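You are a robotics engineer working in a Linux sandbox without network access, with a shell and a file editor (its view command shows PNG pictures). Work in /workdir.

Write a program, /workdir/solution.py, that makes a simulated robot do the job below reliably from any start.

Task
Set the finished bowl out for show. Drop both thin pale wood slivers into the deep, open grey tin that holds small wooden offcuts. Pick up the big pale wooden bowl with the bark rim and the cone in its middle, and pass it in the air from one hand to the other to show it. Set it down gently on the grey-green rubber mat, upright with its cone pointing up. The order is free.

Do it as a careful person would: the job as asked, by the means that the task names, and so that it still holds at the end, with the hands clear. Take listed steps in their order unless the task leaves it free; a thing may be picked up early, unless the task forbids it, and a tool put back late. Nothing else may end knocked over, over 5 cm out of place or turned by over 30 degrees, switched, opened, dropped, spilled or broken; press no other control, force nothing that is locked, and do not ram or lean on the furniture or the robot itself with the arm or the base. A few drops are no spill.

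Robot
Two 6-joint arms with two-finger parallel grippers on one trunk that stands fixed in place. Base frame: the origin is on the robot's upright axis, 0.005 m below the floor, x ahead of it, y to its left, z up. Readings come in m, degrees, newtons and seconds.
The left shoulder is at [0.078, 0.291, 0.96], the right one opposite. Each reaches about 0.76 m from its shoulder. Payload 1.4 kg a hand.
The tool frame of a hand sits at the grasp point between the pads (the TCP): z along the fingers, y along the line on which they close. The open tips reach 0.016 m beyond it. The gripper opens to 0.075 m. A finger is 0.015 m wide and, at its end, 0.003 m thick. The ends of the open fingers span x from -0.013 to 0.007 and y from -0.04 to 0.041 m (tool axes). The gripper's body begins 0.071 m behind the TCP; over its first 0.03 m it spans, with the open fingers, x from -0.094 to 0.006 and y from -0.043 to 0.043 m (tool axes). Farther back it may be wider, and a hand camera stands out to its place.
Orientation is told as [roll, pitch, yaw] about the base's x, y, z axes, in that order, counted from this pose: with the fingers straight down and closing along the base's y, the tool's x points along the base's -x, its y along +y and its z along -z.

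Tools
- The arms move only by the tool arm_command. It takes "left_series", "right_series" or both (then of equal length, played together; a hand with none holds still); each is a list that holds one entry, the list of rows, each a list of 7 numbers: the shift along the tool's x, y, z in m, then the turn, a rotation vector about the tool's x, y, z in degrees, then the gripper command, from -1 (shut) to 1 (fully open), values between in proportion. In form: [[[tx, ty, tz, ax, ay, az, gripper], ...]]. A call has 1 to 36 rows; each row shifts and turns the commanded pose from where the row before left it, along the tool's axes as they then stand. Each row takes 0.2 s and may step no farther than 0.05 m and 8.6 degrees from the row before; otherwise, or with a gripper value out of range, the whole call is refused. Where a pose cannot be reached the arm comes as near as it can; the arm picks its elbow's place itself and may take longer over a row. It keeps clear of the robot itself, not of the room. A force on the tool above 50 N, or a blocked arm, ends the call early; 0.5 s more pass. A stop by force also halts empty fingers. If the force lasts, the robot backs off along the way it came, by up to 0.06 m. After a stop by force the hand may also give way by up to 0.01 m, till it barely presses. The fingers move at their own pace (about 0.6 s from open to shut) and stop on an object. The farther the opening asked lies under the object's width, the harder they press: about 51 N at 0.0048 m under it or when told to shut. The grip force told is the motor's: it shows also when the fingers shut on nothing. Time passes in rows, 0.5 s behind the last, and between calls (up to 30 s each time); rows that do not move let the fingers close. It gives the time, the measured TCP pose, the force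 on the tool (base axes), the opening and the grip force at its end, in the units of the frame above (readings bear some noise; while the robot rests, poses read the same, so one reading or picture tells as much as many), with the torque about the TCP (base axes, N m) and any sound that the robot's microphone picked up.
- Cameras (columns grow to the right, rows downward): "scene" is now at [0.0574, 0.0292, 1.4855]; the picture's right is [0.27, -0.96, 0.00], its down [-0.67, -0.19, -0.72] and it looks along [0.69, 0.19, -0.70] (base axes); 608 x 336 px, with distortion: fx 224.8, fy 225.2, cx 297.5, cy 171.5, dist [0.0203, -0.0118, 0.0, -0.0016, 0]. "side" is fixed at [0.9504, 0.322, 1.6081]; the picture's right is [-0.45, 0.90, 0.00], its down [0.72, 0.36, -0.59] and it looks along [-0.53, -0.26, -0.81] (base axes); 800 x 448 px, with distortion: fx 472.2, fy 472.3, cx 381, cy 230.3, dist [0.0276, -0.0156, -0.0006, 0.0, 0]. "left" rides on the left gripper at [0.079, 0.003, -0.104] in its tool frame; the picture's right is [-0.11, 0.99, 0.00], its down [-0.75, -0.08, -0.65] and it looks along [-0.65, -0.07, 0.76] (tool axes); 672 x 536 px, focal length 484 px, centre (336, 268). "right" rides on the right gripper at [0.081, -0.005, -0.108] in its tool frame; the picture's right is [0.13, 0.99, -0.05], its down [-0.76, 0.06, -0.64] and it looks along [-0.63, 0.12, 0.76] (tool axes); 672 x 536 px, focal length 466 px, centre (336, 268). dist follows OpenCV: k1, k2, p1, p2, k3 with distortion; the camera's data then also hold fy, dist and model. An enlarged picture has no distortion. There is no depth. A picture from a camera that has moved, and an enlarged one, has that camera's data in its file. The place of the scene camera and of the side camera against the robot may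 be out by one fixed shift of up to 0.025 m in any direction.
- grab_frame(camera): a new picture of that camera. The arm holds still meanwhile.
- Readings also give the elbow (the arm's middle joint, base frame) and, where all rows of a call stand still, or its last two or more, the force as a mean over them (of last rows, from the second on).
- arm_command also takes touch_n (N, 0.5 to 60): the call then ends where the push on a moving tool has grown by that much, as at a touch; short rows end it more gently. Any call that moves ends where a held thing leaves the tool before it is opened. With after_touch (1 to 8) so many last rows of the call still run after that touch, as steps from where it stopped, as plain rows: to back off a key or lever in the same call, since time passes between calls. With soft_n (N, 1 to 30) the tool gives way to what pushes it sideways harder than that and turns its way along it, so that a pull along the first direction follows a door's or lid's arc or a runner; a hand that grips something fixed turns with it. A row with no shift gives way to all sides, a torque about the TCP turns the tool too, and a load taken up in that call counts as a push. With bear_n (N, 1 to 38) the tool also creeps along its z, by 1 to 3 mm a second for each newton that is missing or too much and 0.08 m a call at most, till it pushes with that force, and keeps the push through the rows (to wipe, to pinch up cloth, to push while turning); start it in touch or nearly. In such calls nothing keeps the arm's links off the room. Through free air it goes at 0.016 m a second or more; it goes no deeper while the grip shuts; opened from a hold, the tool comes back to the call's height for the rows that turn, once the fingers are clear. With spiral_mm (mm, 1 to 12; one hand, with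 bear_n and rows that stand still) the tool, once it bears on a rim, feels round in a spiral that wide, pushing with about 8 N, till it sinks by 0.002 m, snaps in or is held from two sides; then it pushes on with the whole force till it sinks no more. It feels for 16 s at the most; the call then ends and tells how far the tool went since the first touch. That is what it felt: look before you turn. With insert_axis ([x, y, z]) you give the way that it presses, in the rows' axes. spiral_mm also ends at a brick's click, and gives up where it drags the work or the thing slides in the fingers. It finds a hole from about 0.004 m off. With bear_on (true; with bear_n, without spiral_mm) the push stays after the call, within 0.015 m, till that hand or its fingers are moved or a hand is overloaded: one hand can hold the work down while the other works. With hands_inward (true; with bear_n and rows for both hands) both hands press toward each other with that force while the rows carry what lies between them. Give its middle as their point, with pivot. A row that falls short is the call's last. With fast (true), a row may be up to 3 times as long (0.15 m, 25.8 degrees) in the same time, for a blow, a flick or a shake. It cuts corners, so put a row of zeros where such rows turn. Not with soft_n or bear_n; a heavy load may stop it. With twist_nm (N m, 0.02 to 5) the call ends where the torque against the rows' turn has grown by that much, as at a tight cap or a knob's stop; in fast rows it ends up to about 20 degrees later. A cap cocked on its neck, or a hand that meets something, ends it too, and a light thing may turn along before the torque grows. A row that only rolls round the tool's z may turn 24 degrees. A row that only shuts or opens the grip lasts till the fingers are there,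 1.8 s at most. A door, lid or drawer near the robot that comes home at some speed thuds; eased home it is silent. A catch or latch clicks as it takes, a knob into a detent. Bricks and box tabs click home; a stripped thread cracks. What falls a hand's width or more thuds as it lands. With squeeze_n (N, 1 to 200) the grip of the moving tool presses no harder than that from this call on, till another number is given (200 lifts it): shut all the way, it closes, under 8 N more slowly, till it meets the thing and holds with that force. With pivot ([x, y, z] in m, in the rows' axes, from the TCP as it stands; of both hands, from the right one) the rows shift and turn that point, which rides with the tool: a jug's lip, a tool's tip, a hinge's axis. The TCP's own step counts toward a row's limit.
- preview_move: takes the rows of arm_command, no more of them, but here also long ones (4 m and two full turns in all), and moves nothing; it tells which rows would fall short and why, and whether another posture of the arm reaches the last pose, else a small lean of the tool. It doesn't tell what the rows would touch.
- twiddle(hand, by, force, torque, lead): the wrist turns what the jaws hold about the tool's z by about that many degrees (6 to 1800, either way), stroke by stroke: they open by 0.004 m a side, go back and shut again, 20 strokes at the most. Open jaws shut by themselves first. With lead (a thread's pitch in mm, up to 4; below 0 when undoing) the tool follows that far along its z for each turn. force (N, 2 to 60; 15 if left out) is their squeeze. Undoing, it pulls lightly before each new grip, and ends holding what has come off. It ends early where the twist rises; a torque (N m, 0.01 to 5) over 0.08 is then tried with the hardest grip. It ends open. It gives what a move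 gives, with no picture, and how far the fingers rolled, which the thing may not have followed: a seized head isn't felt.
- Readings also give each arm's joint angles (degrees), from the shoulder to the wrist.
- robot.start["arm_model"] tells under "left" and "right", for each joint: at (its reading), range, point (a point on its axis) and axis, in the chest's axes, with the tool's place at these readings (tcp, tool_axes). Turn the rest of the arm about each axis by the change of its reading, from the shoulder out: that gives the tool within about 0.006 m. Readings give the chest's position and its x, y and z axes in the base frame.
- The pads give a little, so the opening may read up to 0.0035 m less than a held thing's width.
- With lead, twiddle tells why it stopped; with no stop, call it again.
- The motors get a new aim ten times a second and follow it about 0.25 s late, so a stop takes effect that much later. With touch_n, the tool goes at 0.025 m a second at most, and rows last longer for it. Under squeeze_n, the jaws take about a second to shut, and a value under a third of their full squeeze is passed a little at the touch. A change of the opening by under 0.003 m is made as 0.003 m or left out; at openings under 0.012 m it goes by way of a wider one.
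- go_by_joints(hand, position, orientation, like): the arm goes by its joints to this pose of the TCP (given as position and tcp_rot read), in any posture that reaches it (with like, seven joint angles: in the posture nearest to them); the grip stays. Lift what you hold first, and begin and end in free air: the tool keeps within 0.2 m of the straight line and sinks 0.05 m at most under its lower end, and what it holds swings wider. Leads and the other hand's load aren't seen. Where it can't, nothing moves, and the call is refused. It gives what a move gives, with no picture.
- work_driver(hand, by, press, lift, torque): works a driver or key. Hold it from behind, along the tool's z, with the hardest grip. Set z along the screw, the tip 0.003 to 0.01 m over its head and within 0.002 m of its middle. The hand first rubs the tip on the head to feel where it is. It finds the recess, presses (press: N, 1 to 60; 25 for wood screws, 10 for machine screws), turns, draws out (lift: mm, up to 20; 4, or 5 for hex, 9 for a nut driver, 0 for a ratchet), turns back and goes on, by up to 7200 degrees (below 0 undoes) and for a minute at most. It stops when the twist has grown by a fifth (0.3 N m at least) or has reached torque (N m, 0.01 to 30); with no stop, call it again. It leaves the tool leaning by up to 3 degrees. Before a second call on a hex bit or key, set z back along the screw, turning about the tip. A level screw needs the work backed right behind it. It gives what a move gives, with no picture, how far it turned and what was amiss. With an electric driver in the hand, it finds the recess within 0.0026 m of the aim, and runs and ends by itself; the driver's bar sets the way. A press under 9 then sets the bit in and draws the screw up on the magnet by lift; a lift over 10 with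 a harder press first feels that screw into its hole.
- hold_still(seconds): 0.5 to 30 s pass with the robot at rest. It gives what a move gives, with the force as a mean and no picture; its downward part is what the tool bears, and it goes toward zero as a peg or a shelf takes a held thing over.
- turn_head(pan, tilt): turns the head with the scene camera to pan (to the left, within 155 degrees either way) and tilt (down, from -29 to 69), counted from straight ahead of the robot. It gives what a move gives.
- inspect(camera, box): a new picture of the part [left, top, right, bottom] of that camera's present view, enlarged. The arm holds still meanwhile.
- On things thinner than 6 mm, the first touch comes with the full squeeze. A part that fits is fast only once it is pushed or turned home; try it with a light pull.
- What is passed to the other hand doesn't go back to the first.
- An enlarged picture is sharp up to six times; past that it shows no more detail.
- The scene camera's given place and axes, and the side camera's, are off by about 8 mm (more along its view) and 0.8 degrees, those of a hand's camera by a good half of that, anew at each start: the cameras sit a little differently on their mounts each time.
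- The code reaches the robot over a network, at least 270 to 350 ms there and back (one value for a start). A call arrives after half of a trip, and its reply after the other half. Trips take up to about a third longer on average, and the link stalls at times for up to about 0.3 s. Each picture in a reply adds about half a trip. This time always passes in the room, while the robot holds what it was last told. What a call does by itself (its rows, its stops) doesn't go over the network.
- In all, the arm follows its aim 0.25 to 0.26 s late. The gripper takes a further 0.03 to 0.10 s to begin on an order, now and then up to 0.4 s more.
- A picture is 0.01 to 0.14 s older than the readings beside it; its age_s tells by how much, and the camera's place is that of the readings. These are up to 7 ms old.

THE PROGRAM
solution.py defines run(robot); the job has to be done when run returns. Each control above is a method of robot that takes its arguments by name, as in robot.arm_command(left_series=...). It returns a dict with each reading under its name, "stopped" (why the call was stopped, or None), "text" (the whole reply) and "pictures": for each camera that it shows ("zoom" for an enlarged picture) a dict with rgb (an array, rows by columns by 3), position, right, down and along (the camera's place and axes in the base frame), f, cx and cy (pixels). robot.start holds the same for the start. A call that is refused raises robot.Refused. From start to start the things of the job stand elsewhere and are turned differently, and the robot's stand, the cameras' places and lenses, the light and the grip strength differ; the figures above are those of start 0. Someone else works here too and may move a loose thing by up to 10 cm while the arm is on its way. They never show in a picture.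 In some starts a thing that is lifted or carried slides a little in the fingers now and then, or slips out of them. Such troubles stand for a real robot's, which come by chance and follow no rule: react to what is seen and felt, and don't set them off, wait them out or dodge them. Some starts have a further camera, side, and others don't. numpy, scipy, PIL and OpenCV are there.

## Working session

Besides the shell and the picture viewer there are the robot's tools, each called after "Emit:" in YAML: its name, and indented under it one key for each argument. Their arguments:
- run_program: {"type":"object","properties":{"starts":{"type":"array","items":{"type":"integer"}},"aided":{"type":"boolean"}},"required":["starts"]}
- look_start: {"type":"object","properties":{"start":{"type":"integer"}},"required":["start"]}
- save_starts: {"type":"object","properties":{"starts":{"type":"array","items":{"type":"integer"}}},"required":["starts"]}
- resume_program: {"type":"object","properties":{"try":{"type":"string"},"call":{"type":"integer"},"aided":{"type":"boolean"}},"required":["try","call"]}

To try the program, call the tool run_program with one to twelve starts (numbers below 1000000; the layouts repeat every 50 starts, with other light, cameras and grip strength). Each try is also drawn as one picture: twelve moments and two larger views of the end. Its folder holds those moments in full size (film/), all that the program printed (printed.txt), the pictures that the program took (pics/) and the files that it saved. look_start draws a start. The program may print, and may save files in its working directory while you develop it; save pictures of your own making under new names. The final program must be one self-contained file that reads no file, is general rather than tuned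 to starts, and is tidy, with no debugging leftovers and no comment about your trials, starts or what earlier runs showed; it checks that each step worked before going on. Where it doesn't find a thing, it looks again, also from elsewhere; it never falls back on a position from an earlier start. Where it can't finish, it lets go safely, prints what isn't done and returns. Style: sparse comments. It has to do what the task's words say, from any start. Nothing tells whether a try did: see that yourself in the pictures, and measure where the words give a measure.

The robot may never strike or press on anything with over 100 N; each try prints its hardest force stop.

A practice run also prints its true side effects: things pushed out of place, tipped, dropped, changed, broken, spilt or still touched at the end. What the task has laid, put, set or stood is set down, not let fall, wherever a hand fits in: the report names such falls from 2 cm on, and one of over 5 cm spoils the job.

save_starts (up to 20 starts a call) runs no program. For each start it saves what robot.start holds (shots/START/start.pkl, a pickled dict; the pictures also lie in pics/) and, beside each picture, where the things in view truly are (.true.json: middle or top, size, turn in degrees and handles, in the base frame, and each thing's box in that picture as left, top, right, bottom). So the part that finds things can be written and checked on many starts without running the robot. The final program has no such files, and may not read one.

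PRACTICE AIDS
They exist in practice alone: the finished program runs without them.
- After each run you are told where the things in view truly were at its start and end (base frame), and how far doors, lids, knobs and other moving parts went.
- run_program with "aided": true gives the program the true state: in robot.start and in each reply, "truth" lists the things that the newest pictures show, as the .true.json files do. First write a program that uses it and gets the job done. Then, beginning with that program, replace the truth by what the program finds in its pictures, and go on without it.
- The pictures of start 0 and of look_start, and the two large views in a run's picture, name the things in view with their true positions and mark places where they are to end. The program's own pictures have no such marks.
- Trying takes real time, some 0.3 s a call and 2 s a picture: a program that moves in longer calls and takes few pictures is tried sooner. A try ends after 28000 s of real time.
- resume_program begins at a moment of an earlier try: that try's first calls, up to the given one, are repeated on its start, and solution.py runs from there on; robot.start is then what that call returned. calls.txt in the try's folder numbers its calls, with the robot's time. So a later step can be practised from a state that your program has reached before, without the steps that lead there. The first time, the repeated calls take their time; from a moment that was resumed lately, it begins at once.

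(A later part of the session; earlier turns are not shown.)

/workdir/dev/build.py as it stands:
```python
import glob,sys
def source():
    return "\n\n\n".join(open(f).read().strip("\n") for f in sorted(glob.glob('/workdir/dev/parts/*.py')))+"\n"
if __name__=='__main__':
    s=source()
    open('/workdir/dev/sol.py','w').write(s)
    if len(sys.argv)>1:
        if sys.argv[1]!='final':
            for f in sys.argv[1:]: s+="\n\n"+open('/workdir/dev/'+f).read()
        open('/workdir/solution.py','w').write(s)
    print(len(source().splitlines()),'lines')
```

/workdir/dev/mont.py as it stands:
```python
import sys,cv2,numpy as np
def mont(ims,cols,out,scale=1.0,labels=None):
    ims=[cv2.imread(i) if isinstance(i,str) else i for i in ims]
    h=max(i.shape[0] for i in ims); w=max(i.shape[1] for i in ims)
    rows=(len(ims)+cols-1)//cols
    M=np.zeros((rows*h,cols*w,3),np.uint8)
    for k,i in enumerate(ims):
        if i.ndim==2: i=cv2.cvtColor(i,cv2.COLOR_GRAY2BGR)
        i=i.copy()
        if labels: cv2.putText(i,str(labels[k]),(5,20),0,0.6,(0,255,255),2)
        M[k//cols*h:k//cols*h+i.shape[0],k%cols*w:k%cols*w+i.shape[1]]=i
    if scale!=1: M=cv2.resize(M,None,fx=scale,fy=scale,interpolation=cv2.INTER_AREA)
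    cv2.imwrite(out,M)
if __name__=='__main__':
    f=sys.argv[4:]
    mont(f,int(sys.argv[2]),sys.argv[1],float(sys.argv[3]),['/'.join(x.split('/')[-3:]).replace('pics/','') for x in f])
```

```bash
cd /workdir/dev; cat parts/70_job.py; cat scen.py; cat dbg.py
```

```text
class Job:
    """The steps of the job, each checked and started over if it fails."""

    def __init__(self, robot):
        self.belief = Belief()
        self.body, self.bench = Body(robot, self.belief), Bench(self.belief)
        self.scout = Scout(self.body, self.bench)
        self.hands, self.move = self.body.hands, self.body.move
        self.binned, self.lying, self.pinched = 0, [], None
        self.receiver, self.standing = None, False

    def planner(self, hand):
        """A planner to which the bowl and the other arm are in the way too."""
        clouds = [other.surface().reshape(-1, 3) for other in self.hands if other is not hand]
        if "bowl" in self.belief:
            clouds.append(self.bench.bowl_points(self.bench.bowl))
        return Planner(self.bench, *clouds)

    def straight(self, hand, pose, speed=0.06, **leg):
        self.move(Leg(hand, hand.line(pose), **leg), speed=speed)

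    def travel(self, hand, pose, opening, speed=0.2):
        goal = np.clip(hand.solve(pose), hand.arm.low + 1, hand.arm.high - 1)
        if hand.parked:
            self.move(Leg(hand, [tucked(goal[0])], opening=opening))
        self.move(Leg(hand, self.planner(hand).route(hand, goal, opening), opening=opening), speed=speed)

    def park(self, hand):
        self.move(Leg(hand, [*self.planner(hand).route(hand, tucked(hand.aim[0]), hand.opening), PARKED]))

    def withdraw(self, hand):
        self.move(Leg(hand, hand.as_far_as(backed_off(hand.pose(hand.aim), STAND_OFF))), speed=0.06)
        self.park(hand)

    def clear_view(self):
        """Raise both hands, the last bit from the shoulder if they are far out, and draw them aside."""
        legs = []
        for hand in self.hands:
            path = [hand.aim, *hand.as_far_as(shifted(hand.pose(), UP * max(CLEAR_HEIGHT - hand.pose()[0][2], 0)))]
            while hand.pose(path[-1])[0][2] < CLEAR_HEIGHT - 0.01 and path[-1][1] > PARKED[1]:
                path.append(path[-1] + [0, -2, 0, 2, 0, 0])
            legs.append(Leg(hand, [*path, tucked(hand.aim[0] / 2), PARKED]))
        self.move(*legs)

    def look_from_hands(self, point):
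        """Pictures of this place from both hands, held high and near the body."""
        legs = []
        for hand in self.hands:
            way = point - hand.arm.foot
            yaw = np.clip(heading(way), -50, 50)
            lean = np.degrees(np.arctan2(np.hypot(way[0], way[1]) - 0.17, 0.14 - way[2])) - 32
            q = hand.arm.joints(hand.arm.foot + 0.26 * toward(yaw) + 0.08 * UP, leaning(yaw, max(lean, 15)))
            legs.append(Leg(hand, [tucked(q[0]), q], opening=WIDEST))
        self.move(*legs, rest=2)
        views = [self.scout.behind_things(self.body.look_from(hand)) for hand in self.hands]
        self.move(*[Leg(hand, [tucked(hand.aim[0]), PARKED]) for hand in self.hands])
        return views

    def take_bearings(self):
        """Find the mat, and the height of the bench from how the hands see it."""
        self.clear_view()
        for aside in (0.0, 0.08, -0.08):
            if self.scout.find_mat():
                views = self.look_from_hands(self.bench.mat + [0, aside, 0])
                unfitted = [view for view in views if not self.bench.fit_mat(view)]
                if len(unfitted) == 1:
                    self.bench.fit_mat(unfitted[0])
                if len(unfitted) < 2:
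                    return
        raise Setback("the mat was not found")

    def find_slivers(self):
        found = self.scout.slivers(2 - self.binned)
        for point in (self.bench.mat, self.bench.tin):
            if not found and self.binned < 2:
                for view in self.look_from_hands(point):
                    self.bench.fit_mat(view)
                    found = found or self.bench.spot_slivers(view, point, 0.22)
        return found

    def plan_pinch(self, sliver):
        """Cost, hand and angles of the best way to take this sliver to the tin."""
        plans = [(np.inf, None, None)]
        for hand in self.hands:
            planner = self.planner(hand)
            cost, angles = planner.pinch(hand, sliver)
            if angles:
                plans.append((cost + planner.release(hand, *angles[:2])[0], hand, angles))
        return min(plans, key=first)

    def pick_sliver(self, hand, sliver, axes, trusted):
        self.travel(hand, backed_off(tips_at(sliver[0] + 0.04 * UP, axes), 0.05), PINCH_OPENING)
        for height, opening in ((0.03, PINCH_OPENING), (0.006, NARROW_OPENING)):
            sliver = self.scout.follow_sliver(hand, sliver, trusted)
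            self.straight(hand, tips_at(sliver[0] + height * UP, axes), opening=opening)
            self.body.settle(hand, max(height / 4, 0.0025))
        middle = self.scout.follow_sliver(hand, sliver, trusted)[0]
        self.belief.loosen("mat", [0.005, 0.005, 0, 2, 0, 0])
        for depth in (0.012, 0.018, 0.024):
            self.straight(hand, tips_at(middle - depth * UP, axes), speed=0.025)
            if hand.pose()[0][2] - hand.pose(hand.aim)[0][2] > 0.006:
                break
        self.pinched, hand.held = tips_at(middle, axes), None
        self.move(Leg(hand, opening=0), seconds=0, rest=5, squeeze_n=28)
        self.straight(hand, shifted(self.pinched, 0.05 * UP))
        if not hand.holding:
            raise Setback("the fingers did not get the sliver")

    def reach_into_tin(self, hand, axes):
        """Lower the fingertips into the tin, unless it no longer stands below them."""
        for depth, within in ((-0.35, 0.004), (0.3, 0.008)):
            if not hand.holding:
                raise Setback("the sliver was lost on the way")
            if not self.bench.fit_tin(self.body.look_from(hand)):
                return False
            self.straight(hand, tips_at(self.bench.tin - depth * self.belief["tin"][3] * UP, axes))
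            self.body.settle(hand, within)
        return True

    def bin_sliver(self, hand, yaw, lean):
        for _ in range(3):
            angles = self.planner(hand).release(hand, yaw, lean)[1]
            if not angles:
                break
            axes = leaning(*angles)
            self.travel(hand, tips_at(self.bench.tin + 0.045 * UP, axes), 0, speed=0.12)
            if self.reach_into_tin(hand, axes):
                self.move(Leg(hand, opening=NARROW_OPENING), seconds=0, rest=3)
                self.binned += 1
                self.straight(hand, tips_at(self.bench.tin + 0.045 * UP, axes))
                return
            self.park(hand)
            self.scout.survey()
        raise Setback("the tin was not reached")

    def clear_slivers(self):
        self.scout.pan = 0
        tried, uncovered = [], bool(self.receiver)
        for _ in range(10):
            tin, bowl = self.scout.survey()
            if not tin:
                raise Setback("the tin was not found")
            self.lying = self.find_slivers()
            plans = [(*self.plan_pinch(sliver), sliver) for sliver in self.lying[:max(2 - self.binned, 1)]]
            cost, hand, angles, sliver = min(plans, key=first, default=(np.inf, None, None, None))
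            try:
                if cost > 12 and bowl and not uncovered and (sliver or self.binned < 2):
                    uncovered = True
                    self.uncover(sliver[0] if sliver else (self.bench.mat + self.bench.bowl[0]) / 2)
                elif hand:
                    trusted = any(np.linalg.norm(sliver[0] - place) < 0.008 for place in tried)
                    tried.append(sliver[0])
                    self.pick_sliver(hand, sliver, leaning(*angles), trusted)
                    self.bin_sliver(hand, *angles[:2])
                    self.park(hand)
                else:
                    return
            except Setback as setback:
                self.recover(setback)

    def bowl_hands(self):
        """The hand that picks the bowl up, and the one that sets it on the mat."""
        return self.hands if self.bench.bowl[0][1] > self.bench.mat[1] - 0.15 else self.hands[::-1]

    def uncover(self, point):
        """Stand the bowl a little way off, if it overhangs this place."""
        if np.linalg.norm(point - self.bench.bowl[0]) > self.bench.radii.max() + 0.06:
            return
        hand = self.bowl_hands()[0]
        plan = Planner(self.bench).aside(hand, point)[1]
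        if plan:
            self.pick_bowl(hand, plan[0])
            self.carry(hand, shifted(plan[1], CARRY_HEIGHT * UP))
            self.set_down(hand, plan[1])
            self.withdraw(hand)

    def grip_bowl(self, hand, grip, holder=None):
        """Close on the rim of the bowl, which stands or is in the holder's hand."""
        planner, ready = self.planner(hand), backed_off(compose(self.bench.bowl, grip), STAND_OFF)
        outlooks = [((0.08 - up) * 50, shifted(ready, up * UP)) for up in (0, 0.02, 0.04, 0.06, 0.08)]
        outlook = planner.cheapest(outlooks, lambda pose: planner.cost(hand, pose, RIM_OPENING))[1]
        self.travel(hand, outlook or ready, RIM_OPENING)
        for distance in (STAND_OFF, 0):
            if holder:
                self.scout.follow_bowl(holder)
            elif self.scout.bowl_in_place() is False:
                raise Setback("the bowl no longer stands where it stood")
            self.bench.fit_bowl(self.body.look_from(hand))
            self.straight(hand, backed_off(compose(self.bench.bowl, grip), distance))
            self.body.settle(hand, 0.003)
        hand.held = compose(inverse(hand.pose()), self.bench.bowl)
        self.move(Leg(hand, opening=0), seconds=0.8, rest=3, squeeze_n=200)
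        if not hand.holding:
            raise Setback("the fingers did not get the rim")
        hand.held = compose(inverse(hand.pose()), self.bench.bowl)

    def carry(self, hand, pose, speed=0.09, **leg):
        self.move(Leg(hand, hand.line(pose, hand.held), **leg), speed=speed, seconds=1.0, rest=2)
        self.scout.follow_bowl(hand)

    def pick_bowl(self, hand, grip):
        self.grip_bowl(hand, grip)
        lifted = shifted(self.bench.below(self.bench.bowl), CARRY_HEIGHT * UP)
        self.carry(hand, lifted, speed=0.02, weight=BOWL_WEIGHT)
        self.carry(hand, lifted, weight=np.clip(hand.borne(), 2, 12))
        if self.bench.bowl[0][2] < self.bench.mat[2] + 0.01:
            raise Setback("the bowl did not come up")

    def release_bowl(self, hand):
        """Let go slowly, once the other hand has taken the weight if it holds the bowl too."""
        for other in self.hands:
            if other is not hand and other.holding:
                self.move(Leg(hand, weight=0), Leg(other, weight=hand.weight + other.weight), seconds=1.6)
        self.move(Leg(hand, opening=RIM_OPENING), seconds=1.6, rest=2)

    def set_down(self, hand, pose, looking=True):
        near = shifted(pose, 0.012 * UP)
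        if looking:
            self.carry(hand, near, speed=0.03)
        else:
            self.move(Leg(hand, hand.line(near, hand.held)), speed=0.02)
        self.move(Leg(hand, hand.line(pose, hand.held), weight=0), seconds=3.5)
        self.bench.expect_bowl(pose, 0.005, 1)
        self.release_bowl(hand)

    def right_bowl(self):
        for hand in [self.receiver] if self.receiver else self.bowl_hands():
            grip = Planner(self.bench).righting(hand)[1]
            if grip:
                self.grip_bowl(hand, grip)
                self.set_down(hand, self.bench.below(self.bench.bowl), looking=False)
                self.withdraw(hand)
                return
        raise Setback("the lying bowl cannot be reached")

    def pass_bowl(self):
        planner, (giver, taker) = Planner(self.bench), self.bowl_hands()
        final_grips = planner.final_grips(taker)
        plan = planner.handover(giver, taker, final_grips)[1]
        if not plan:
            raise Setback("the bowl cannot be reached")
        self.pick_bowl(giver, plan[0])
        self.carry(giver, plan[1])
        if span(self.bench.bowl, plan[1]) > 0.012:
            self.carry(giver, plan[1])
        grip = planner.grip(taker, self.bench.bowl, final_grips, inverse(giver.held))[1]
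        if not grip:
            raise Setback("the second hand cannot reach the bowl")
        self.grip_bowl(taker, grip, giver)
        self.release_bowl(giver)
        if taker.holding:
            self.receiver = taker
        self.withdraw(giver)
        self.scout.follow_bowl(taker)

    def retake_bowl(self):
        planner = Planner(self.bench)
        grip = planner.grip(self.receiver, self.bench.bowl, planner.final_grips(self.receiver))[1]
        if not grip:
            raise Setback("the bowl cannot be reached")
        self.pick_bowl(self.receiver, grip)

    def stand_bowl(self, hand):
        planner = Planner(self.bench)
        self.scout.mat_moved()
        for _ in range(3):
            pose = planner.stand(hand, inverse(hand.held), planner.stands(), heading(self.bench.bowl[1][:, 0]))[1]
            if not pose:
                raise Setback("the mat cannot be reached")
            self.carry(hand, shifted(pose, CARRY_HEIGHT * UP))
            if not self.scout.mat_moved():
                break
        self.set_down(hand, pose)
        self.withdraw(hand)

    def show_bowl(self):
        if "bowl" in self.belief:
            self.scout.face(self.bench.mat + self.bench.bowl[0])
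        for tries_left in range(6, -1, -1):
            if not self.scout.survey()[1]:
                raise Setback("the bowl was not found")
            p, R = self.bench.bowl
            tilt = np.degrees(np.arccos(min(R[2, 2], 1)))
            self.standing = np.linalg.norm(p - self.bench.mat) < 0.05 and tilt < 4
            if self.standing and self.receiver or not tries_left:
                return
            self.standing = False
            try:
                if tilt > 12:
                    self.right_bowl()
                    continue
                if self.receiver:
                    self.retake_bowl()
                else:
                    self.pass_bowl()
                self.stand_bowl(self.receiver)
            except Setback as setback:
                self.recover(setback)

    def let_go(self, hand):
        """Put down what the hand holds, and draw it back."""
        if hand.holding and not hand.held:
            self.travel(hand, shifted(self.pinched, 0.05 * UP), 0)
            self.straight(hand, self.pinched)
            self.move(Leg(hand, opening=NARROW_OPENING))
        elif hand.holding and hand.weight and not all(other.holding for other in self.hands):
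            self.set_down(hand, self.bench.below(compose(hand.pose(), hand.held)), looking=False)
        elif hand.holding:
            self.release_bowl(hand)
        elif hand.held and hand.opening == 0:
            self.bench.expect_bowl(compose(hand.pose(), hand.held), 0.02, 10)
            self.body.resume(hand)
            hand.held = None
        if not hand.parked:
            self.withdraw(hand)

    def recover(self, setback):
        print(f"Setback: {setback}.")
        for hand in sorted(self.hands, key=lambda hand: (hand.holding, hand.weight)) * 3:
            try:
                self.let_go(hand)
            except Setback as further:
                print(f"Setback: {further}.")

    def attempt(self, step):
        for _ in range(2):
            try:
                step()
                return True
            except Setback as setback:
                self.recover(setback)
        return False

    def not_done(self):
        checks = [(self.lying, "a sliver still lies outside the tin"),
                  (not self.lying and self.binned < 2, f"only {self.binned} of the two slivers were seen into the tin"),
                  (not self.receiver, "the bowl was not passed to the other hand"),
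                  (not self.standing, "the bowl does not stand on the mat")]
        return [text for failed, text in checks if failed]


def run(robot):
    job = Job(robot)
    if job.attempt(job.take_bearings):
        job.attempt(job.clear_slivers)
        job.attempt(job.show_bowl)
        if job.lying or job.binned < 2:
            job.attempt(job.clear_slivers)
    print(f"Not done: {'; '.join(job.not_done())}." if job.not_done() else "Done.")
# ---- rehearsal of the recovery paths ----
_todo = set(_SCEN); _rng = np.random.default_rng(); _in = []
def _once(k):
    if k in _todo: _todo.remove(k); _log('NOTE SCENARIO', k); return True
def _lose(job, hand):
    for g, n in ((0.0, 4), (-1, 5)):
        job.body.read(job.body.robot.arm_command(**{hand.name + '_series': [[[0, 0, 0, 0, 0, 0, g]] * n]}))
_bin = Job.bin_sliver
def bin_sliver(job, hand, yaw, lean):
    b = job.bench
    if _once('A'):
        p = b.tin + rotation(UP * _rng.uniform(-25, 25)) @ unit((hand.pose()[0] - b.tin) * FLAT) * _rng.uniform(0.06, 0.13)
        job.travel(hand, tips_at(p + 0.02 * UP, hand.pose()[1]), 0); _lose(job, hand)
    elif _once('B'):
        job.belief['tin'] = job.belief['tin'] + np.append(toward(_rng.uniform(0, 360)) * _rng.uniform(0.03, 0.09), 0)
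    _bin(job, hand, yaw, lean)
Job.bin_sliver = bin_sliver
_stand = Job.stand_bowl
def stand_bowl(job, hand):
    _in.append(1)
    try: _stand(job, hand)
    finally: _in.pop()
Job.stand_bowl = stand_bowl
_mm0 = Scout.mat_moved
def mat_moved(s):
    r = _mm0(s)
    if _in and 'E' not in _todo and _once('C'):
        s.belief['mat'] = s.belief['mat'] + [*(toward(_rng.uniform(-110, 110)) * _rng.uniform(0.04, 0.09)), _rng.uniform(-15, 15), 0, 0]
    return r
Scout.mat_moved = mat_moved
_carry = Job.carry
def carry(job, hand, pose, speed=0.09, **leg):
    if not leg and speed == 0.09 and _once('E' if _in else 'D'):
        line = hand.line(pose, hand.held)
        job.move(Leg(hand, line[:1 + int(_rng.uniform(0, 1) * len(line))]), speed=speed); _lose(job, hand)
        job.scout.follow_bowl(hand)
    _carry(job, hand, pose, speed, **leg)
Job.carry = carry
# ---- development harness ----
import pickle, time, traceback, io, contextlib, os, sys
np.set_printoptions(suppress=True, precision=4, linewidth=220)
_OUT = []; _REC = []; _S = dict(t=0, n=0, truth=[], img=0, depth=0)
def _log(*a):
    _OUT.append(f"{_S['n']:3d} {_S['t']:5.0f} " + '  ' * _S['depth'] + ' '.join(str(x) for x in a))
def _mm(v): return '[' + ' '.join(f'{x*1000:.0f}' for x in v) + ']'
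def _f(v, n=1): return '[' + ' '.join(f'{x:.{n}f}' for x in v) + ']'
class _Proxy:
    def __init__(s, r): s._r = r; s.start = r.start; s.Refused = r.Refused; _REC.append(('start', {}, r.start))
    def __getattr__(s, name):
        def call(**kw):
            try: rep = getattr(s._r, name)(**kw)
            except s.Refused as e:
                _log('REFUSED', name, e); _REC.append((name, kw, str(e))); raise
            _S['n'] += 1; _S['t'] = rep.get('time', _S['t']); _S['rep'] = rep if 'left_position' in rep else _S.get('rep')
            if rep.get('pictures'): _S['truth'] = rep.get('truth', [])
            odd = {k: v for k, v in rep.items() if not k.startswith(('left_', 'right_')) and 'joints allow' not in k and k not in ('time', 'text', 'pictures', 'truth', 'chest position', 'chest axes', 'head pan, tilt') and v}
            if odd: _log('NOTE', name, odd.get('stopped') or odd)
            _REC.append((name, kw, rep)); return rep
        return call
def _true(name, near=None):
    T = [t for t in _S['truth'] if t['name'] == name]
    if not T: return None
    return min(T, key=lambda t: np.linalg.norm(np.array(t.get('centre', t.get('top'))) - near)) if near is not None else T[0]
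def _short(r):
    if isinstance(r, Hand): return r.name
    if isinstance(r, np.ndarray): return _f(r, 3) if r.ndim == 1 and len(r) < 7 else (f'R(z{heading(r[:,2]):.0f},x{heading(r[:,0]):.0f})' if r.shape == (3, 3) else f'arr{r.shape}')
    if isinstance(r, (tuple, list)): return '(' + ','.join(_short(x) for x in r[:4]) + ')' if len(r) < 9 else f'list{len(r)}'
    if isinstance(r, (float, np.floating)): return f'{r:.3g}'
    return str(r) if isinstance(r, (int, str, bool, type(None), np.bool_, Exception)) else type(r).__name__
def _wrap(cls, name, enter=True, after=None):
    f = getattr(cls, name)
    def g(self, *a, **k):
        if enter: _log(name, _short(a)); _S['depth'] += 1
        t0 = time.process_time()
        try: r = f(self, *a, **k)
        finally:
            if enter: _S['depth'] -= 1
        if after: after(self, r, a, k)
        elif not enter: _log(name, '->', _short(r), f'{time.process_time()-t0:.1f}s')
        return r
    setattr(cls, name, g)
def _after_move(body, r, legs, k):
    for leg in legs:
        h = leg.hand; p, R = h.pose(); pa, Ra = h.pose(h.aim); rep = _S['rep']
        _log('mv', h.name[0], _mm(p), 'e', _mm(p - pa), _f(rotation_vector(R @ Ra.T)), 'q', _f(h.q, 0), f"w{h.width*1000:.1f}/{rep[h.name+'_finger_force']:.0f}", 'F', _f(rep[h.name + '_ft_force'], 0), f'W{h.weight:.1f}/{h.borne():.1f}' if h.held and h.opening == 0 else '')
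def _draw(view, pts, label):
    im = np.ascontiguousarray(view.rgb[..., ::-1]).astype(np.uint8); view.place()
    im[view.free < .5] = im[view.free < .5] // 4 * 3 + np.array([50, 0, 0], np.uint8)
    for u in (view.project(pts) if len(pts) else []):
        if np.abs(u).max() < 5000: cv2.circle(im, (int(u[0] * 16), int(u[1] * 16)), 12, (0, 0, 255), -1, cv2.LINE_AA, 4)
    _S['img'] += 1; cv2.imwrite(f"o{_S['n']:03d}_{_S['img']:03d}_{label}.jpg", im)
def _after_fit(B, r, a, k):
    view, names, outline = a[:3]
    if not names:
        if not r: _log('fit fingers FAILED', view.camera)
        return
    what = names[-1] if names[-1] != 'form' else 'bowl'; extra = ''
    if what == 'mouth' and r: return
    h = B['mat'][2] - MAT_THICKNESS
    if what == 'mat' and _true('rubber mat'):
        t = _true('rubber mat'); extra = 'err ' + _mm(B['mat'][:3] - t.get('top', t.get('centre')))
    if what == 'tin' and _true('scrap tin'): extra = 'err ' + _mm(B['tin'][:2] - _true('scrap tin')['centre'][:2])
    if what == 'bowl':
        t = _true('volcano bowl'); extra = _mm(B['bowl'][:3]) + _f(B['bowl'][3:])
        if t: extra += ' true ' + _mm([*t['centre'][:2], t['centre'][2] - t['size'][2] / 2 - h]) + f" tilt {t['tilt']} yaw {t['yaw']}"
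    _log('fit', what, view.camera, f'{r:.2f}' if r else 'FAILED', extra)
    _draw(view, outline()[0], what + ('' if r else '_FAIL'))
def _after_slivers(b, r, a, k):
    _log('slivers', a[0].camera, [(_mm(s[0]), round(s[1]), round(s[2] * 1000), _mm(s[0] - _true('wood sliver', s[0])['centre']) if _true('wood sliver') else '') for s in r])
    _draw(a[0], np.array([s[0] + toward(s[1]) * s[2] * t for s in r for t in np.linspace(-.5, .5, 9)]), 'slivers')
_wrap(Body, 'move', False, _after_move); _wrap(Belief, 'fit', False, _after_fit); _wrap(Bench, 'spot_slivers', False, _after_slivers)
def _after_clutter(b, r, a, k):
    _draw(a[0], b.clutter, 'clutter'); B = b.belief
    rep = [x[2] for x in _REC if x[0] == 'grab_frame' and 'scene' in x[2]['pictures']][-1]
    if 'bowl' in B: pickle.dump(dict(mean=B.mean, cov=B.cov, slots=B.slots, radii=b.radii, flaws=b.flaws, pic=rep['pictures']['scene'], truth=rep.get('truth'), start={k: v for k, v in _REC[0][2].items() if k != 'pictures'}), open(f"state{_S['n']:03d}.pkl", 'wb'))
_wrap(Bench, 'map_clutter', False, _after_clutter)
for _n in [n for n in vars(Job) if not n.startswith('_') and n not in ('planner', 'straight', 'bowl_hands', 'not_done', 'plan_pinch') and callable(getattr(Job, n))]: _wrap(Job, _n)
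_wrap(Scout, 'survey')
_wrap(Job, 'plan_pinch', False); _wrap(Bench, 'track_mat', False, lambda b, r, a, k: r and _log('MAT MOVED'))
for _n in ('handover', 'aside', 'righting'): _wrap(Planner, _n, False)
_run = run
def run(robot):
    try: _run(_Proxy(robot))
    except Exception:
        _log(traceback.format_exc()); print(traceback.format_exc()[-600:])
    finally:
        open('out.txt', 'w').write('\n'.join(_OUT) + '\n')
        if type(robot).__name__ != 'Replay': pickle.dump([(n, k, r if isinstance(r, str) else {**r, 'pictures': {c: {**p, 'rgb': None} for c, p in r['pictures'].items()}}) for n, k, r in _REC], open('rec.pkl', 'wb'))
```

```bash
cd /workdir; ls runs | tail -12; grep -n -v "mv " runs/017_start27/out.txt | cut -c1-200 | head -150
```

```text
015_start19
015_start21
015_start22
015_start23
015_start39
016_start12
017_start24
017_start25
017_start27
017_start29
017_start30
017_start31
1:  0     0 attempt (method)
2:  0     0   take_bearings ()
3:  0     0     clear_view ()
6:  4     6     fit mat scene 1.00 err [45 -26 -55]
7:  4     6     look_from_hands ([0.557 -0.170 0.806])
12:  8    20     fit mat left 0.69 err [26 -19 -23]
13:  8    20     fit mat right 1.00 err [12 -6 -7]
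14:  8    20 attempt (method)
15:  8    20   clear_slivers ()
16:  8    20     survey ()
17: 11    20       fit bowl scene 0.97 [460 182 0][0.0 0.0 0.0] true [446 177 6] tilt 0 yaw 96.0
18: 13    20       fit tin scene FAILED err [172 468]
19: 14    20       fit tin scene 0.60 err [304 784]
20: 16    20       fit mat scene 1.00 err [8 -5 -3]
21: 16    20     find_slivers ()
22: 18    20       slivers scene [('[489 -205 862]', -176, 38, '[6 -6 -1]'), ('[483 -107 862]', -176, 60, '[6 -4 -1]')]
23: 18    20     plan_pinch -> (inf,None,None) 0.3s
24: 18    20     plan_pinch -> (inf,None,None) 0.1s
25: 18    20     uncover ([0.489 -0.205 0.862])
26: 18    20     survey ()
27: 21    20       fit bowl scene 0.97 [457 180 0][-0.0 0.1 0.0] true [446 177 4] tilt 0 yaw 96.0
28: 23    20       fit tin scene 0.52 err [182 484]
29: 24    20       fit tin scene 0.57 err [286 776]
30: 26    20       fit mat scene 1.00 err [7 -4 -3]
31: 26    20     find_slivers ()
32: 28    20       slivers scene [('[488 -205 862]', -176, 38, '[5 -6 -1]'), ('[482 -107 862]', -176, 61, '[5 -4 -1]')]
33: 28    20     plan_pinch -> (inf,None,None) 0.3s
34: 28    20     plan_pinch -> (inf,None,None) 0.1s
35: 28    20 attempt (method)
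36: 28    20   show_bowl ()
37: 28    20     survey ()
38: 32    34       fit bowl scene 0.97 [456 179 -0][0.0 0.2 0.1] true [446 177 4] tilt 0 yaw 96.0
39: 34    34       fit tin scene FAILED err [165 468]
40: 35    34       fit tin scene 0.56 err [282 773]
41: 37    34       fit mat scene 1.00 err [6 -4 -3]
42: 37    34     pass_bowl ()
43: 37    34       handover -> (0.997,(([-0.108 -0.040 0.061],R(z20,x110)),([0.487 0.016 0.926],R(z0,x-75)))) 0.6s
44: 37    34       pick_bowl (left,([-0.108 -0.040 0.061],R(z20,x110)))
45: 37    34         grip_bowl (left,([-0.108 -0.040 0.061],R(z20,x110)))
46: 37    34           travel (left,([0.290 0.118 1.027],R(z20,x110)),0.05)
49: 40    49           fit bowl scene 0.98 [456 179 -0][-0.0 0.1 -0.0] true [446 177 3] tilt 0 yaw 96.0
50: 41    49           fit bowl left 0.98 [455 177 0][0.0 0.3 -0.0] true [446 177 1] tilt 0 yaw 96.0
53: 44    56           fit bowl scene 0.99 [455 177 0][0.0 0.3 -0.0] true [446 177 1] tilt 0 yaw 96.0
54: 45    56           fit bowl left 0.94 [456 177 0][0.0 0.3 -0.1] true [446 177 1] tilt 0 yaw 96.0
58: 48    65         carry (left,([0.456 0.177 0.905],R(z0,x-0)),0.02)
60: 50    69           fit bowl scene 0.96 [450 180 39][2.5 1.3 -0.7] true [442 179 39] tilt 3 yaw 96.0
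61: 50    69         carry (left,([0.456 0.177 0.905],R(z0,x-0)),0.09)
63: 52    73           fit bowl scene 0.96 [453 177 46][1.4 0.5 -0.1] true [443 177 46] tilt 1 yaw 96.0
64: 52    73       NOTE SCENARIO D
66: 55    84     recover (the bowl has slipped out)
67: 55    84       let_go (right)
68: 55    84       let_go (left)
69: 56    85         withdraw (left)
71: 57    88           park (left)
73: 59    98       let_go (right)
74: 59    98       let_go (left)
75: 59    98       let_go (right)
76: 59    98       let_go (left)
77: 59    98     survey ()
78: 62    98       fit mouth scene FAILED 
79: 63    98       fit mouth scene FAILED 
80: 64    98       fit mouth scene FAILED 
81: 65    98       fit mouth scene FAILED 
82: 66    98       fit mouth scene FAILED 
83: 67    98       fit mouth scene FAILED 
84: 71   104       fit mouth scene FAILED 
85: 72   104       fit mouth scene FAILED 
86: 73   104       fit mouth scene FAILED 
87: 74   104       fit mouth scene FAILED 
88: 80   110       fit mouth scene FAILED 
89: 81   110       fit mouth scene FAILED 
90: 85   110       fit mouth scene FAILED 
91: 89   116       fit mouth scene FAILED 
92: 91   116       fit mouth scene FAILED 
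93: 92   116       fit mouth scene FAILED 
94: 93   116       fit mouth scene FAILED 
95: 94   116       fit mouth scene FAILED 
96: 98   122       fit bowl scene 0.96 [482 -10 17][-22.8 22.2 -75.4] true [496 19 8] tilt 32 yaw 17.0
97:100   122       fit tin scene FAILED err [179 468]
98:101   122       fit tin scene 0.55 err [281 768]
99:102   122       fit tin scene 0.97 err [10 -13]
100:104   122       fit mat scene 1.00 err [8 -6 -2]
101:104   122       MAT MOVED
102:104   122     right_bowl ()
103:104   122       righting -> (6.57,([-0.098 -0.083 0.070],R(z40,x130))) 0.0s
104:104   122       grip_bowl (left,([-0.098 -0.083 0.070],R(z40,x130)))
105:104   122         travel (left,([0.368 0.140 1.052],R(z-52,x56)),0.05)
108:107   139         fit bowl scene 0.97 [483 -11 16][-22.9 22.1 -75.3] true [496 19 9] tilt 32 yaw 17.0
109:108   139         fit bowl left 0.91 [483 -9 13][-23.1 22.0 -75.1] true [496 19 8] tilt 32 yaw 17.0
112:111   146         fit bowl scene 0.97 [483 -9 13][-23.1 22.0 -75.1] true [496 19 8] tilt 32 yaw 17.0
113:112   146         fit bowl left 0.94 [484 -9 13][-23.1 22.0 -75.0] true [496 19 8] tilt 32 yaw 17.0
117:115   155       set_down (left,([0.484 -0.009 0.855],R(z0,x-71)))
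120:118   174         release_bowl (left)
122:119   177       withdraw (left)
124:120   180         park (left)
126:122   189     survey ()
127:125   189       fit bowl scene 0.96 [481 -8 -2][-0.0 0.1 -68.8] true [472 -6 1] tilt 0 yaw 27.0
128:127   189       fit tin scene 0.51 err [277 771]
129:128   189       fit tin scene 0.98 err [8 -9]
130:130   189       fit mat scene 1.00 err [7 -4 -2]
131:130   189     pass_bowl ()
132:130   189       handover -> (0.7,(([-0.107 -0.039 0.061],R(z20,x-70)),([0.504 -0.091 0.926],R(z0,x-69)))) 0.8s
133:130   189       pick_bowl (left,([-0.107 -0.039 0.061],R(z20,x-70)))
134:130   189         grip_bowl (left,([-0.107 -0.039 0.061],R(z20,x-70)))
135:130   189           travel (left,([0.365 0.124 1.027],R(z-49,x-139)),0.05)
138:133   203           fit bowl scene 0.95 [482 -8 -2][-0.1 0.1 -68.7] true [472 -6 2] tilt 0 yaw 27.0
139:134   203           fit bowl left 0.99 [481 -10 -1][0.1 0.4 -69.1] true [472 -6 0] tilt 0 yaw 27.0
142:137   210           fit bowl scene 0.96 [481 -10 -1][0.1 0.3 -69.1] true [472 -6 0] tilt 0 yaw 27.0
143:138   210           fit bowl left 0.71 [481 -10 -1][0.0 0.4 -69.2] true [472 -6 0] tilt 0 yaw 27.0
147:141   219         carry (left,([0.481 -0.010 0.906],R(z0,x-69)),0.02)
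149:143   224           fit bowl scene 0.97 [484 -8 43][-2.8 0.3 -66.9] true [475 -1 43] tilt 3 yaw 30.0
150:143   224         carry (left,([0.481 -0.010 0.906],R(z0,x-69)),0.09)
152:145   227           fit bowl scene 0.96 [482 -8 43][-0.3 0.3 -68.5] true [474 -4 43] tilt 0 yaw 28.0
153:145   227       carry (left,([0.504 -0.091 0.926],R(z0,x-69)),0.09)
155:147   231         fit bowl scene 0.94 [504 -88 72][0.2 -1.1 -69.1] true [494 -84 72] tilt 1 yaw 27.0
156:147   231       grip_bowl (right,([0.103 -0.087 0.072],R(z140,x-130)),left)
157:147   231         travel (right,([0.437 -0.274 1.070],R(z70,x161)),0.05)
160:150   238         fit bowl scene 0.95 [504 -89 71][0.2 -1.2 -68.9] true [494 -84 72] tilt 1 yaw 27.0
161:151   238         fit fingers FAILED right
162:151   238         fit bowl right 0.93 [505 -89 71][0.4 -1.3 -68.6] true [494 -84 73] tilt 1 yaw 27.0
165:154   244         fit bowl scene 0.95 [505 -89 71][0.2 -1.2 -68.9] true [494 -84 73] tilt 1 yaw 27.0
166:155   244         fit bowl right 0.89 [507 -90 70][0.2 -1.6 -68.6] true [494 -84 73] tilt 1 yaw 27.0
169:157   252       release_bowl (left)
173:159   259       withdraw (left)
175:160   261         park (left)
177:162   268       fit bowl scene 0.94 [505 -89 64][1.9 0.7 -69.9] true [496 -85 66] tilt 3 yaw 25.0
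178:162   268     stand_bowl (right)
179:163   268       fit mat scene 1.00 err [7 -6 -1]
180:163   268       NOTE SCENARIO E
182:167   276       fit bowl scene 0.91 [535 -138 57][-1.2 -1.9 -85.3] true [528 -129 55] tilt 3 yaw 11.0
183:167   276       carry (right,([0.527 -0.175 0.910],R(z0,x-90)),0.09)
185:169   280         fit bowl scene 0.96 [534 -177 47][-0.5 0.2 -90.1] true [527 -168 47] tilt 0 yaw 6.0
186:170   280       fit mat scene 1.00 err [6 -8 -1]
187:170   280       NOTE SCENARIO C
188:170   280       set_down (right,([0.527 -0.175 0.860],R(z0,x-90)))
189:170   280         carry (right,([0.527 -0.175 0.872],R(z0,x-90)),0.03)
191:172   284           fit bowl scene 0.97 [532 -177 20][-0.9 -0.9 -90.1] true [523 -167 21] tilt 1 yaw 6.0
193:173   290         release_bowl (right)
195:174   294       withdraw (right)
197:175   297         park (right)
199:176   302     survey ()
200:179   302       fit bowl scene 0.98 [530 -179 2][-0.3 -0.2 -90.4] true [521 -169 6] tilt 0 yaw 5.0
201:181   302       fit tin scene 0.53 err [177 478]
202:182   302       fit tin scene 0.52 err [280 764]
203:183   302       fit tin scene 0.97 err [5 -12]
204:185   302       fit mat scene 1.00 err [6 -8 -2]
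205:185   302       MAT MOVED
206:185   302 attempt (method)
207:185   302   clear_slivers ()
208:185   302     survey ()
```

```bash
cd /workdir/dev; cat replay.py fsl.py state.py; ls states | wc -l; ls
```

```text
"""python replay.py RUN : run the present parts against a recording (as long as the calls match)."""
import sys,pickle,glob,os,shutil
import build
def load(run,upto=10**9):
    import cv2
    d=sorted(glob.glob(f'/workdir/runs/{run}/rec.pkl'))[-1][:-7]; rec=pickle.load(open(d+'rec.pkl','rb'))[:upto]
    files=iter(sorted((f for f in glob.glob(d+'pics/*.png') if '/000_' not in f[len(d):]),key=lambda f:int(os.path.basename(f).split('_')[0])))
    for i,(n,k,r) in enumerate(rec):
        if isinstance(r,str): continue
        for c,p in r['pictures'].items(): p['rgb']=cv2.imread(d+f'pics/000_{c}.png' if i==0 else next(files))[...,::-1].copy()
    return rec
class End(BaseException): pass
class Replay:
    replay=True
    class Refused(Exception): pass
    def __init__(s,run):
        s.rec=load(run); s.start=s.rec[0][2]; s.i=0
    def __getattr__(s,name):
        def call(**kw):
            s.i+=1
            if s.i>=len(s.rec) or s.rec[s.i][0]!=name: raise End(f'diverged at {s.i}: {name}')
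            if isinstance(s.rec[s.i][2],str): raise s.Refused(s.rec[s.i][2])
            return s.rec[s.i][2]
        return call
def namespace(debug=True):
    ns={}; src=build.source()+("\n\n"+open('/workdir/dev/dbg.py').read() if debug else '')
    open('/tmp/replay_src.py','w').write(src); exec(compile(src,'/tmp/replay_src.py','exec'),ns); return ns
if __name__=='__main__':
    ns=namespace(); r=Replay(sys.argv[1]); shutil.rmtree('/tmp/rp',ignore_errors=True); os.makedirs('/tmp/rp'); os.chdir('/tmp/rp')
    try: ns['run'](r)
    except End as e: print(e)
import sys; sys.path.insert(0,'/workdir/dev')
import replay,state,glob,os,numpy as np
ns=replay.namespace(False); n=miss=tot=0
for d in sorted(sum((glob.glob(f'/workdir/runs/{p}*') for p in sys.argv[1:]),[])):
    S=sorted(glob.glob(d+'/state*.pkl'))
    if not S: continue
    rec=replay.load(os.path.basename(d))
    for f in S:
        j,v,st=state.load(ns,f); b=j.bench; b.map_clutter(v); k=int(f[-7:-4])
        for i in range(k-7,min(k+4,len(rec))):
            if rec[i][0]!='inspect': continue
            view=j.scout.behind_things(j.body.hide_arms(ns['View'](rec[i][2]['pictures']['zoom'],j.belief,'scene'))); n+=1
            T=[np.array(t['centre']) for t in st['truth'] if t['name']=='wood sliver' and np.linalg.norm(t['centre']-b.tin)>0.07]
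            F=b.spot_slivers(view,b.mat,0.35)
            for s in F:
                if min([np.linalg.norm(s[0]-t) for t in T]+[9])>0.03: print('FALSE',d[-11:],i,s[0].round(3),round(s[1]),round(s[2],3),'ppm',int(view.pixels_per_metre(s[0])),'from mat %.2f tin %.2f'%(np.linalg.norm(s[0]-b.mat),np.linalg.norm(s[0]-b.tin)))
            if i>k:
              for t in T:
                tot+=1
                if min([np.linalg.norm(s[0]-t) for s in F]+[9])>0.03: print('MISS',d[-11:],i,t,b.on_mat(t))
                elif not b.on_mat(t): print('offmat ok',d[-11:],i)
print(n,tot)
"""state(run): the job as it was at the end of the first survey, with the overview picture."""
import replay,os,pickle,glob,sys,io,contextlib
import numpy as np
def make(run):
    ns=replay.namespace(False); r=replay.Replay(run); j=ns['Job'](r)
    la=j.body.look_around
    def look(*a):
        if j.body.overview is not None and r.rec[r.i+1][0]!='grab_frame': return j.body.overview
        return la(*a)
    j.body.look_around=look
    j.take_bearings(); j.scout.find_tin(); j.scout.find_standing_bowl()
    nxt=[x[2] for x in r.rec[r.i+1:] if x[0]=='grab_frame'][0]
    B=j.belief
    pickle.dump(dict(mean=B.mean,cov=B.cov,slots=B.slots,radii=j.bench.radii,flaws=j.bench.flaws,pic=nxt['pictures']['scene'],truth=nxt.get('truth'),start={k:v for k,v in r.start.items() if k!='pictures'}),open(f'/workdir/dev/states/{run}.pkl','wb'))
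def load(ns,f):
    d=pickle.load(open(f,'rb'))
    class R: start=d['start']
    j=ns['Job'](R); B=j.belief; B.mean,B.cov,B.slots=d['mean'],d['cov'],d['slots']; j.bench.radii=d['radii']; j.bench.flaws=d['flaws']
    for h in j.hands: h.q=ns['PARKED'].copy(); h.resume()
    return j,j.body.hide_arms(ns['View'](d['pic'],B,'scene')),d
def files():
    import re
    return sorted(glob.glob('/workdir/dev/states/*.pkl'),key=lambda f:int(re.search(r'start(\d+)',f).group(1)))
if __name__=='__main__':
    os.makedirs('states',exist_ok=True)
    for run in [os.path.basename(d) for p in sys.argv[1:] for d in glob.glob(f'/workdir/runs/{p}*')]:
        if os.path.exists(f'states/{run}.pkl'): continue
        try: make(run)
        except BaseException as e: print(run,repr(e))
26
a1.py
a2.py
a3.py
a4.py
a5.py
a6.py
base0.py
base1.py
base2.py
build.py
cam.py
clut.py
dbg.py
e1.py
e2.py
e3.py
e4.py
ed.py
fr.py
fr2.py
fsl.py
hybrid.py
kin.py
lib.py
logm.py
mont.py
off1.py
off2.py
parts
parts_012
replay.py
scen.py
sol.py
sol_old.py
state.py
states
summ.py
t2.py
truth.py
which.py
```

```bash
cd /workdir; grep -n -v "mv " runs/017_start27/out.txt | cut -c1-200 | sed -n '150,260p'; ls runs/017_start27 | grep -E "tin|mat" | head -50
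```

```text
208:185   302     survey ()
209:189   309       fit bowl scene 0.97 [531 -178 1][-0.2 -0.1 -90.4] true [521 -169 7] tilt 0 yaw 5.0
210:191   309       fit tin scene FAILED err [165 461]
211:192   309       fit tin scene 0.52 err [278 764]
212:193   309       fit tin scene 0.97 err [6 -11]
213:195   309       fit mat scene 1.05 err [6 -8 -2]
214:195   309     find_slivers ()
215:197   309       slivers scene []
216:198   309       slivers scene []
217:198   309       look_from_hands ([0.526 -0.177 0.859])
222:202   328       fit mat left 1.00 err [6 -8 -2]
223:202   328       slivers left [('[490 -121 863]', -178, 67, '[6 -2 -0]')]
224:202   328       fit mat right 0.97 err [6 -8 -2]
225:202   328     plan_pinch -> (12.1,right,(-7.96,30,0)) 1.0s
226:202   328     pick_sliver (right,([0.490 -0.121 0.863],-178,0.0668),R(z-8,x172),False)
227:202   328       travel (right,([0.460 -0.117 0.962],R(z-8,x172)),0.034)
230:205   337       fit mat right FAILED err [6 -8 -2]
231:205   337       slivers right []
232:205   337     recover (the sliver no longer lies where it lay)
233:205   337       let_go (left)
234:205   337       let_go (right)
235:205   337         withdraw (right)
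237:206   340           park (right)
239:207   346       let_go (left)
240:207   346       let_go (right)
241:207   346       let_go (left)
242:207   346       let_go (right)
243:207   346     survey ()
244:210   346       fit bowl scene 0.97 [532 -178 1][-0.2 -0.2 -90.5] true [521 -169 7] tilt 0 yaw 5.0
245:212   346       fit tin scene 0.51 err [177 479]
246:213   346       fit tin scene 0.50 err [280 764]
247:214   346       fit tin scene 0.98 err [6 -10]
248:216   346       fit mat scene 1.05 err [7 -8 -2]
249:216   346     find_slivers ()
250:218   346       slivers scene []
251:219   346       slivers scene []
252:219   346       look_from_hands ([0.527 -0.177 0.859])
257:223   366       fit mat left 1.00 err [7 -8 -3]
258:223   366       slivers left [('[487 -123 862]', -174, 63, '[3 -4 -1]')]
259:223   366       fit mat right 1.00 err [7 -7 -3]
260:223   366     plan_pinch -> (11.6,right,(-3.95,25,0)) 0.9s
261:223   366     pick_sliver (right,([0.487 -0.123 0.862],-174,0.0633),R(z-4,x176),True)
262:223   366       travel (right,([0.462 -0.121 0.964],R(z-4,x176)),0.034)
265:226   375       fit mat right FAILED err [7 -7 -3]
266:226   375       slivers right []
271:231   384       fit mat right FAILED err [-6 27 -3]
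272:231   384       slivers right []
277:236   392       fit mat right FAILED err [-7 32 -3]
278:236   392       slivers right []
282:239   401     recover (the fingers did not get the sliver)
283:239   401       let_go (left)
284:239   401       let_go (right)
285:239   401         withdraw (right)
287:240   404           park (right)
289:241   409       let_go (left)
290:241   409       let_go (right)
291:241   409       let_go (left)
292:241   409       let_go (right)
293:241   409     survey ()
294:244   409       fit bowl scene 0.95 [537 -231 3][-3.5 0.9 -122.7] true [527 -218 10] tilt 3 yaw -26.0
295:246   409       fit tin scene 0.51 err [178 479]
296:247   409       fit tin scene FAILED err [277 755]
297:248   409       fit tin scene 0.99 err [7 -9]
298:250   409       fit mat scene 1.00 err [7 -8 -3]
299:250   409       MAT MOVED
300:250   409     find_slivers ()
301:252   409       slivers scene []
302:253   409       slivers scene []
303:253   409       look_from_hands ([0.541 -0.217 0.858])
308:257   429       fit mat left 1.00 err [7 -8 -3]
309:257   429       slivers left [('[500 -160 862]', -175, 62, '[4 -2 -1]')]
310:257   429       fit mat right 1.00 err [7 -8 -3]
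311:257   429     plan_pinch -> (12.6,right,(-5.43,30,6)) 0.9s
312:257   429     pick_sliver (right,([0.500 -0.160 0.862],-175,0.0624),R(z5,x171),False)
313:257   429       travel (right,([0.469 -0.164 0.960],R(z5,x171)),0.034)
316:260   438       fit mat right FAILED err [7 -8 -3]
317:260   438       slivers right []
318:260   438     recover (the sliver no longer lies where it lay)
319:260   438       let_go (left)
320:260   438       let_go (right)
321:260   438         withdraw (right)
323:261   441           park (right)
325:262   446       let_go (left)
326:262   446       let_go (right)
327:262   446       let_go (left)
328:262   446       let_go (right)
329:262   446     survey ()
330:265   446       fit bowl scene 0.96 [538 -231 2][-3.4 0.7 -122.9] true [527 -218 10] tilt 3 yaw -26.0
331:267   446       fit tin scene 0.99 err [7 -9]
332:269   446       fit mat scene 1.04 err [8 -8 -3]
333:269   446     find_slivers ()
334:271   446       slivers scene []
335:272   446       slivers scene []
336:272   446       look_from_hands ([0.542 -0.217 0.858])
341:276   465       fit mat left 1.00 err [8 -8 -3]
342:276   465       slivers left [('[501 -160 862]', -176, 60, '[5 -2 -1]')]
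343:276   465       fit mat right 1.00 err [8 -8 -3]
344:276   465     plan_pinch -> (12.6,right,(-5.86,30,6)) 0.9s
345:276   465     pick_sliver (right,([0.501 -0.160 0.862],-176,0.0597),R(z4,x171),True)
346:276   465       travel (right,([0.470 -0.163 0.960],R(z4,x171)),0.034)
349:279   473       fit mat right FAILED err [8 -8 -3]
350:279   473       slivers right []
355:284   482       fit mat right FAILED err [8 -7 -3]
356:284   482       slivers right []
361:289   490       fit mat right FAILED err [6 -4 -3]
362:289   490       slivers right []
366:292   499     recover (the fingers did not get the sliver)
367:292   499       let_go (left)
368:292   499       let_go (right)
369:292   499         withdraw (right)
371:293   502           park (right)
o004_001_mat.jpg
o008_002_mat.jpg
o008_003_mat.jpg
o013_005_tin_FAIL.jpg
o014_006_tin.jpg
o016_008_mat.jpg
o023_011_tin.jpg
o024_012_tin.jpg
o026_014_mat.jpg
o034_017_tin_FAIL.jpg
o035_018_tin.jpg
o037_020_mat.jpg
o100_046_tin_FAIL.jpg
o101_047_tin.jpg
o102_048_tin.jpg
o104_050_mat.jpg
o127_057_tin.jpg
o128_058_tin.jpg
o130_060_mat.jpg
o163_073_mat.jpg
o170_076_mat.jpg
o181_079_tin.jpg
o182_080_tin.jpg
o183_081_tin.jpg
o185_083_mat.jpg
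o191_086_tin_FAIL.jpg
o192_087_tin.jpg
o193_088_tin.jpg
o195_090_mat.jpg
o202_093_mat.jpg
o202_095_mat.jpg
o205_096_mat_FAIL.jpg
o212_099_tin.jpg
o213_100_tin.jpg
o214_101_tin.jpg
o216_103_mat.jpg
o223_106_mat.jpg
o223_108_mat.jpg
o226_109_mat_FAIL.jpg
o231_111_mat_FAIL.jpg
o236_113_mat_FAIL.jpg
o246_116_tin.jpg
o247_117_tin_FAIL.jpg
o248_118_tin.jpg
o250_120_mat.jpg
o257_124_mat.jpg
o257_126_mat.jpg
o260_127_mat_FAIL.jpg
o267_130_tin.jpg
o269_132_mat.jpg
```

```bash
cd /workdir/runs/017_start27; python /workdir/dev/mont.py /tmp/m.jpg 3 0.75 o013_*tin* o014_*tin* o015_*clutter* o102_*tin* o104*mat* o185*mat*; ls o01* o10* o18*
```

```text
o011_004_bowl.jpg
o013_005_tin_FAIL.jpg
o014_006_tin.jpg
o015_007_clutter.jpg
o016_008_mat.jpg
o018_009_slivers.jpg
o100_046_tin_FAIL.jpg
o101_047_tin.jpg
o102_048_tin.jpg
o103_049_clutter.jpg
o104_050_mat.jpg
o104_051_clutter.jpg
o107_052_bowl.jpg
o108_053_bowl.jpg
o181_079_tin.jpg
o182_080_tin.jpg
o183_081_tin.jpg
o184_082_clutter.jpg
o185_083_mat.jpg
o185_084_clutter.jpg
o189_085_bowl.jpg
```

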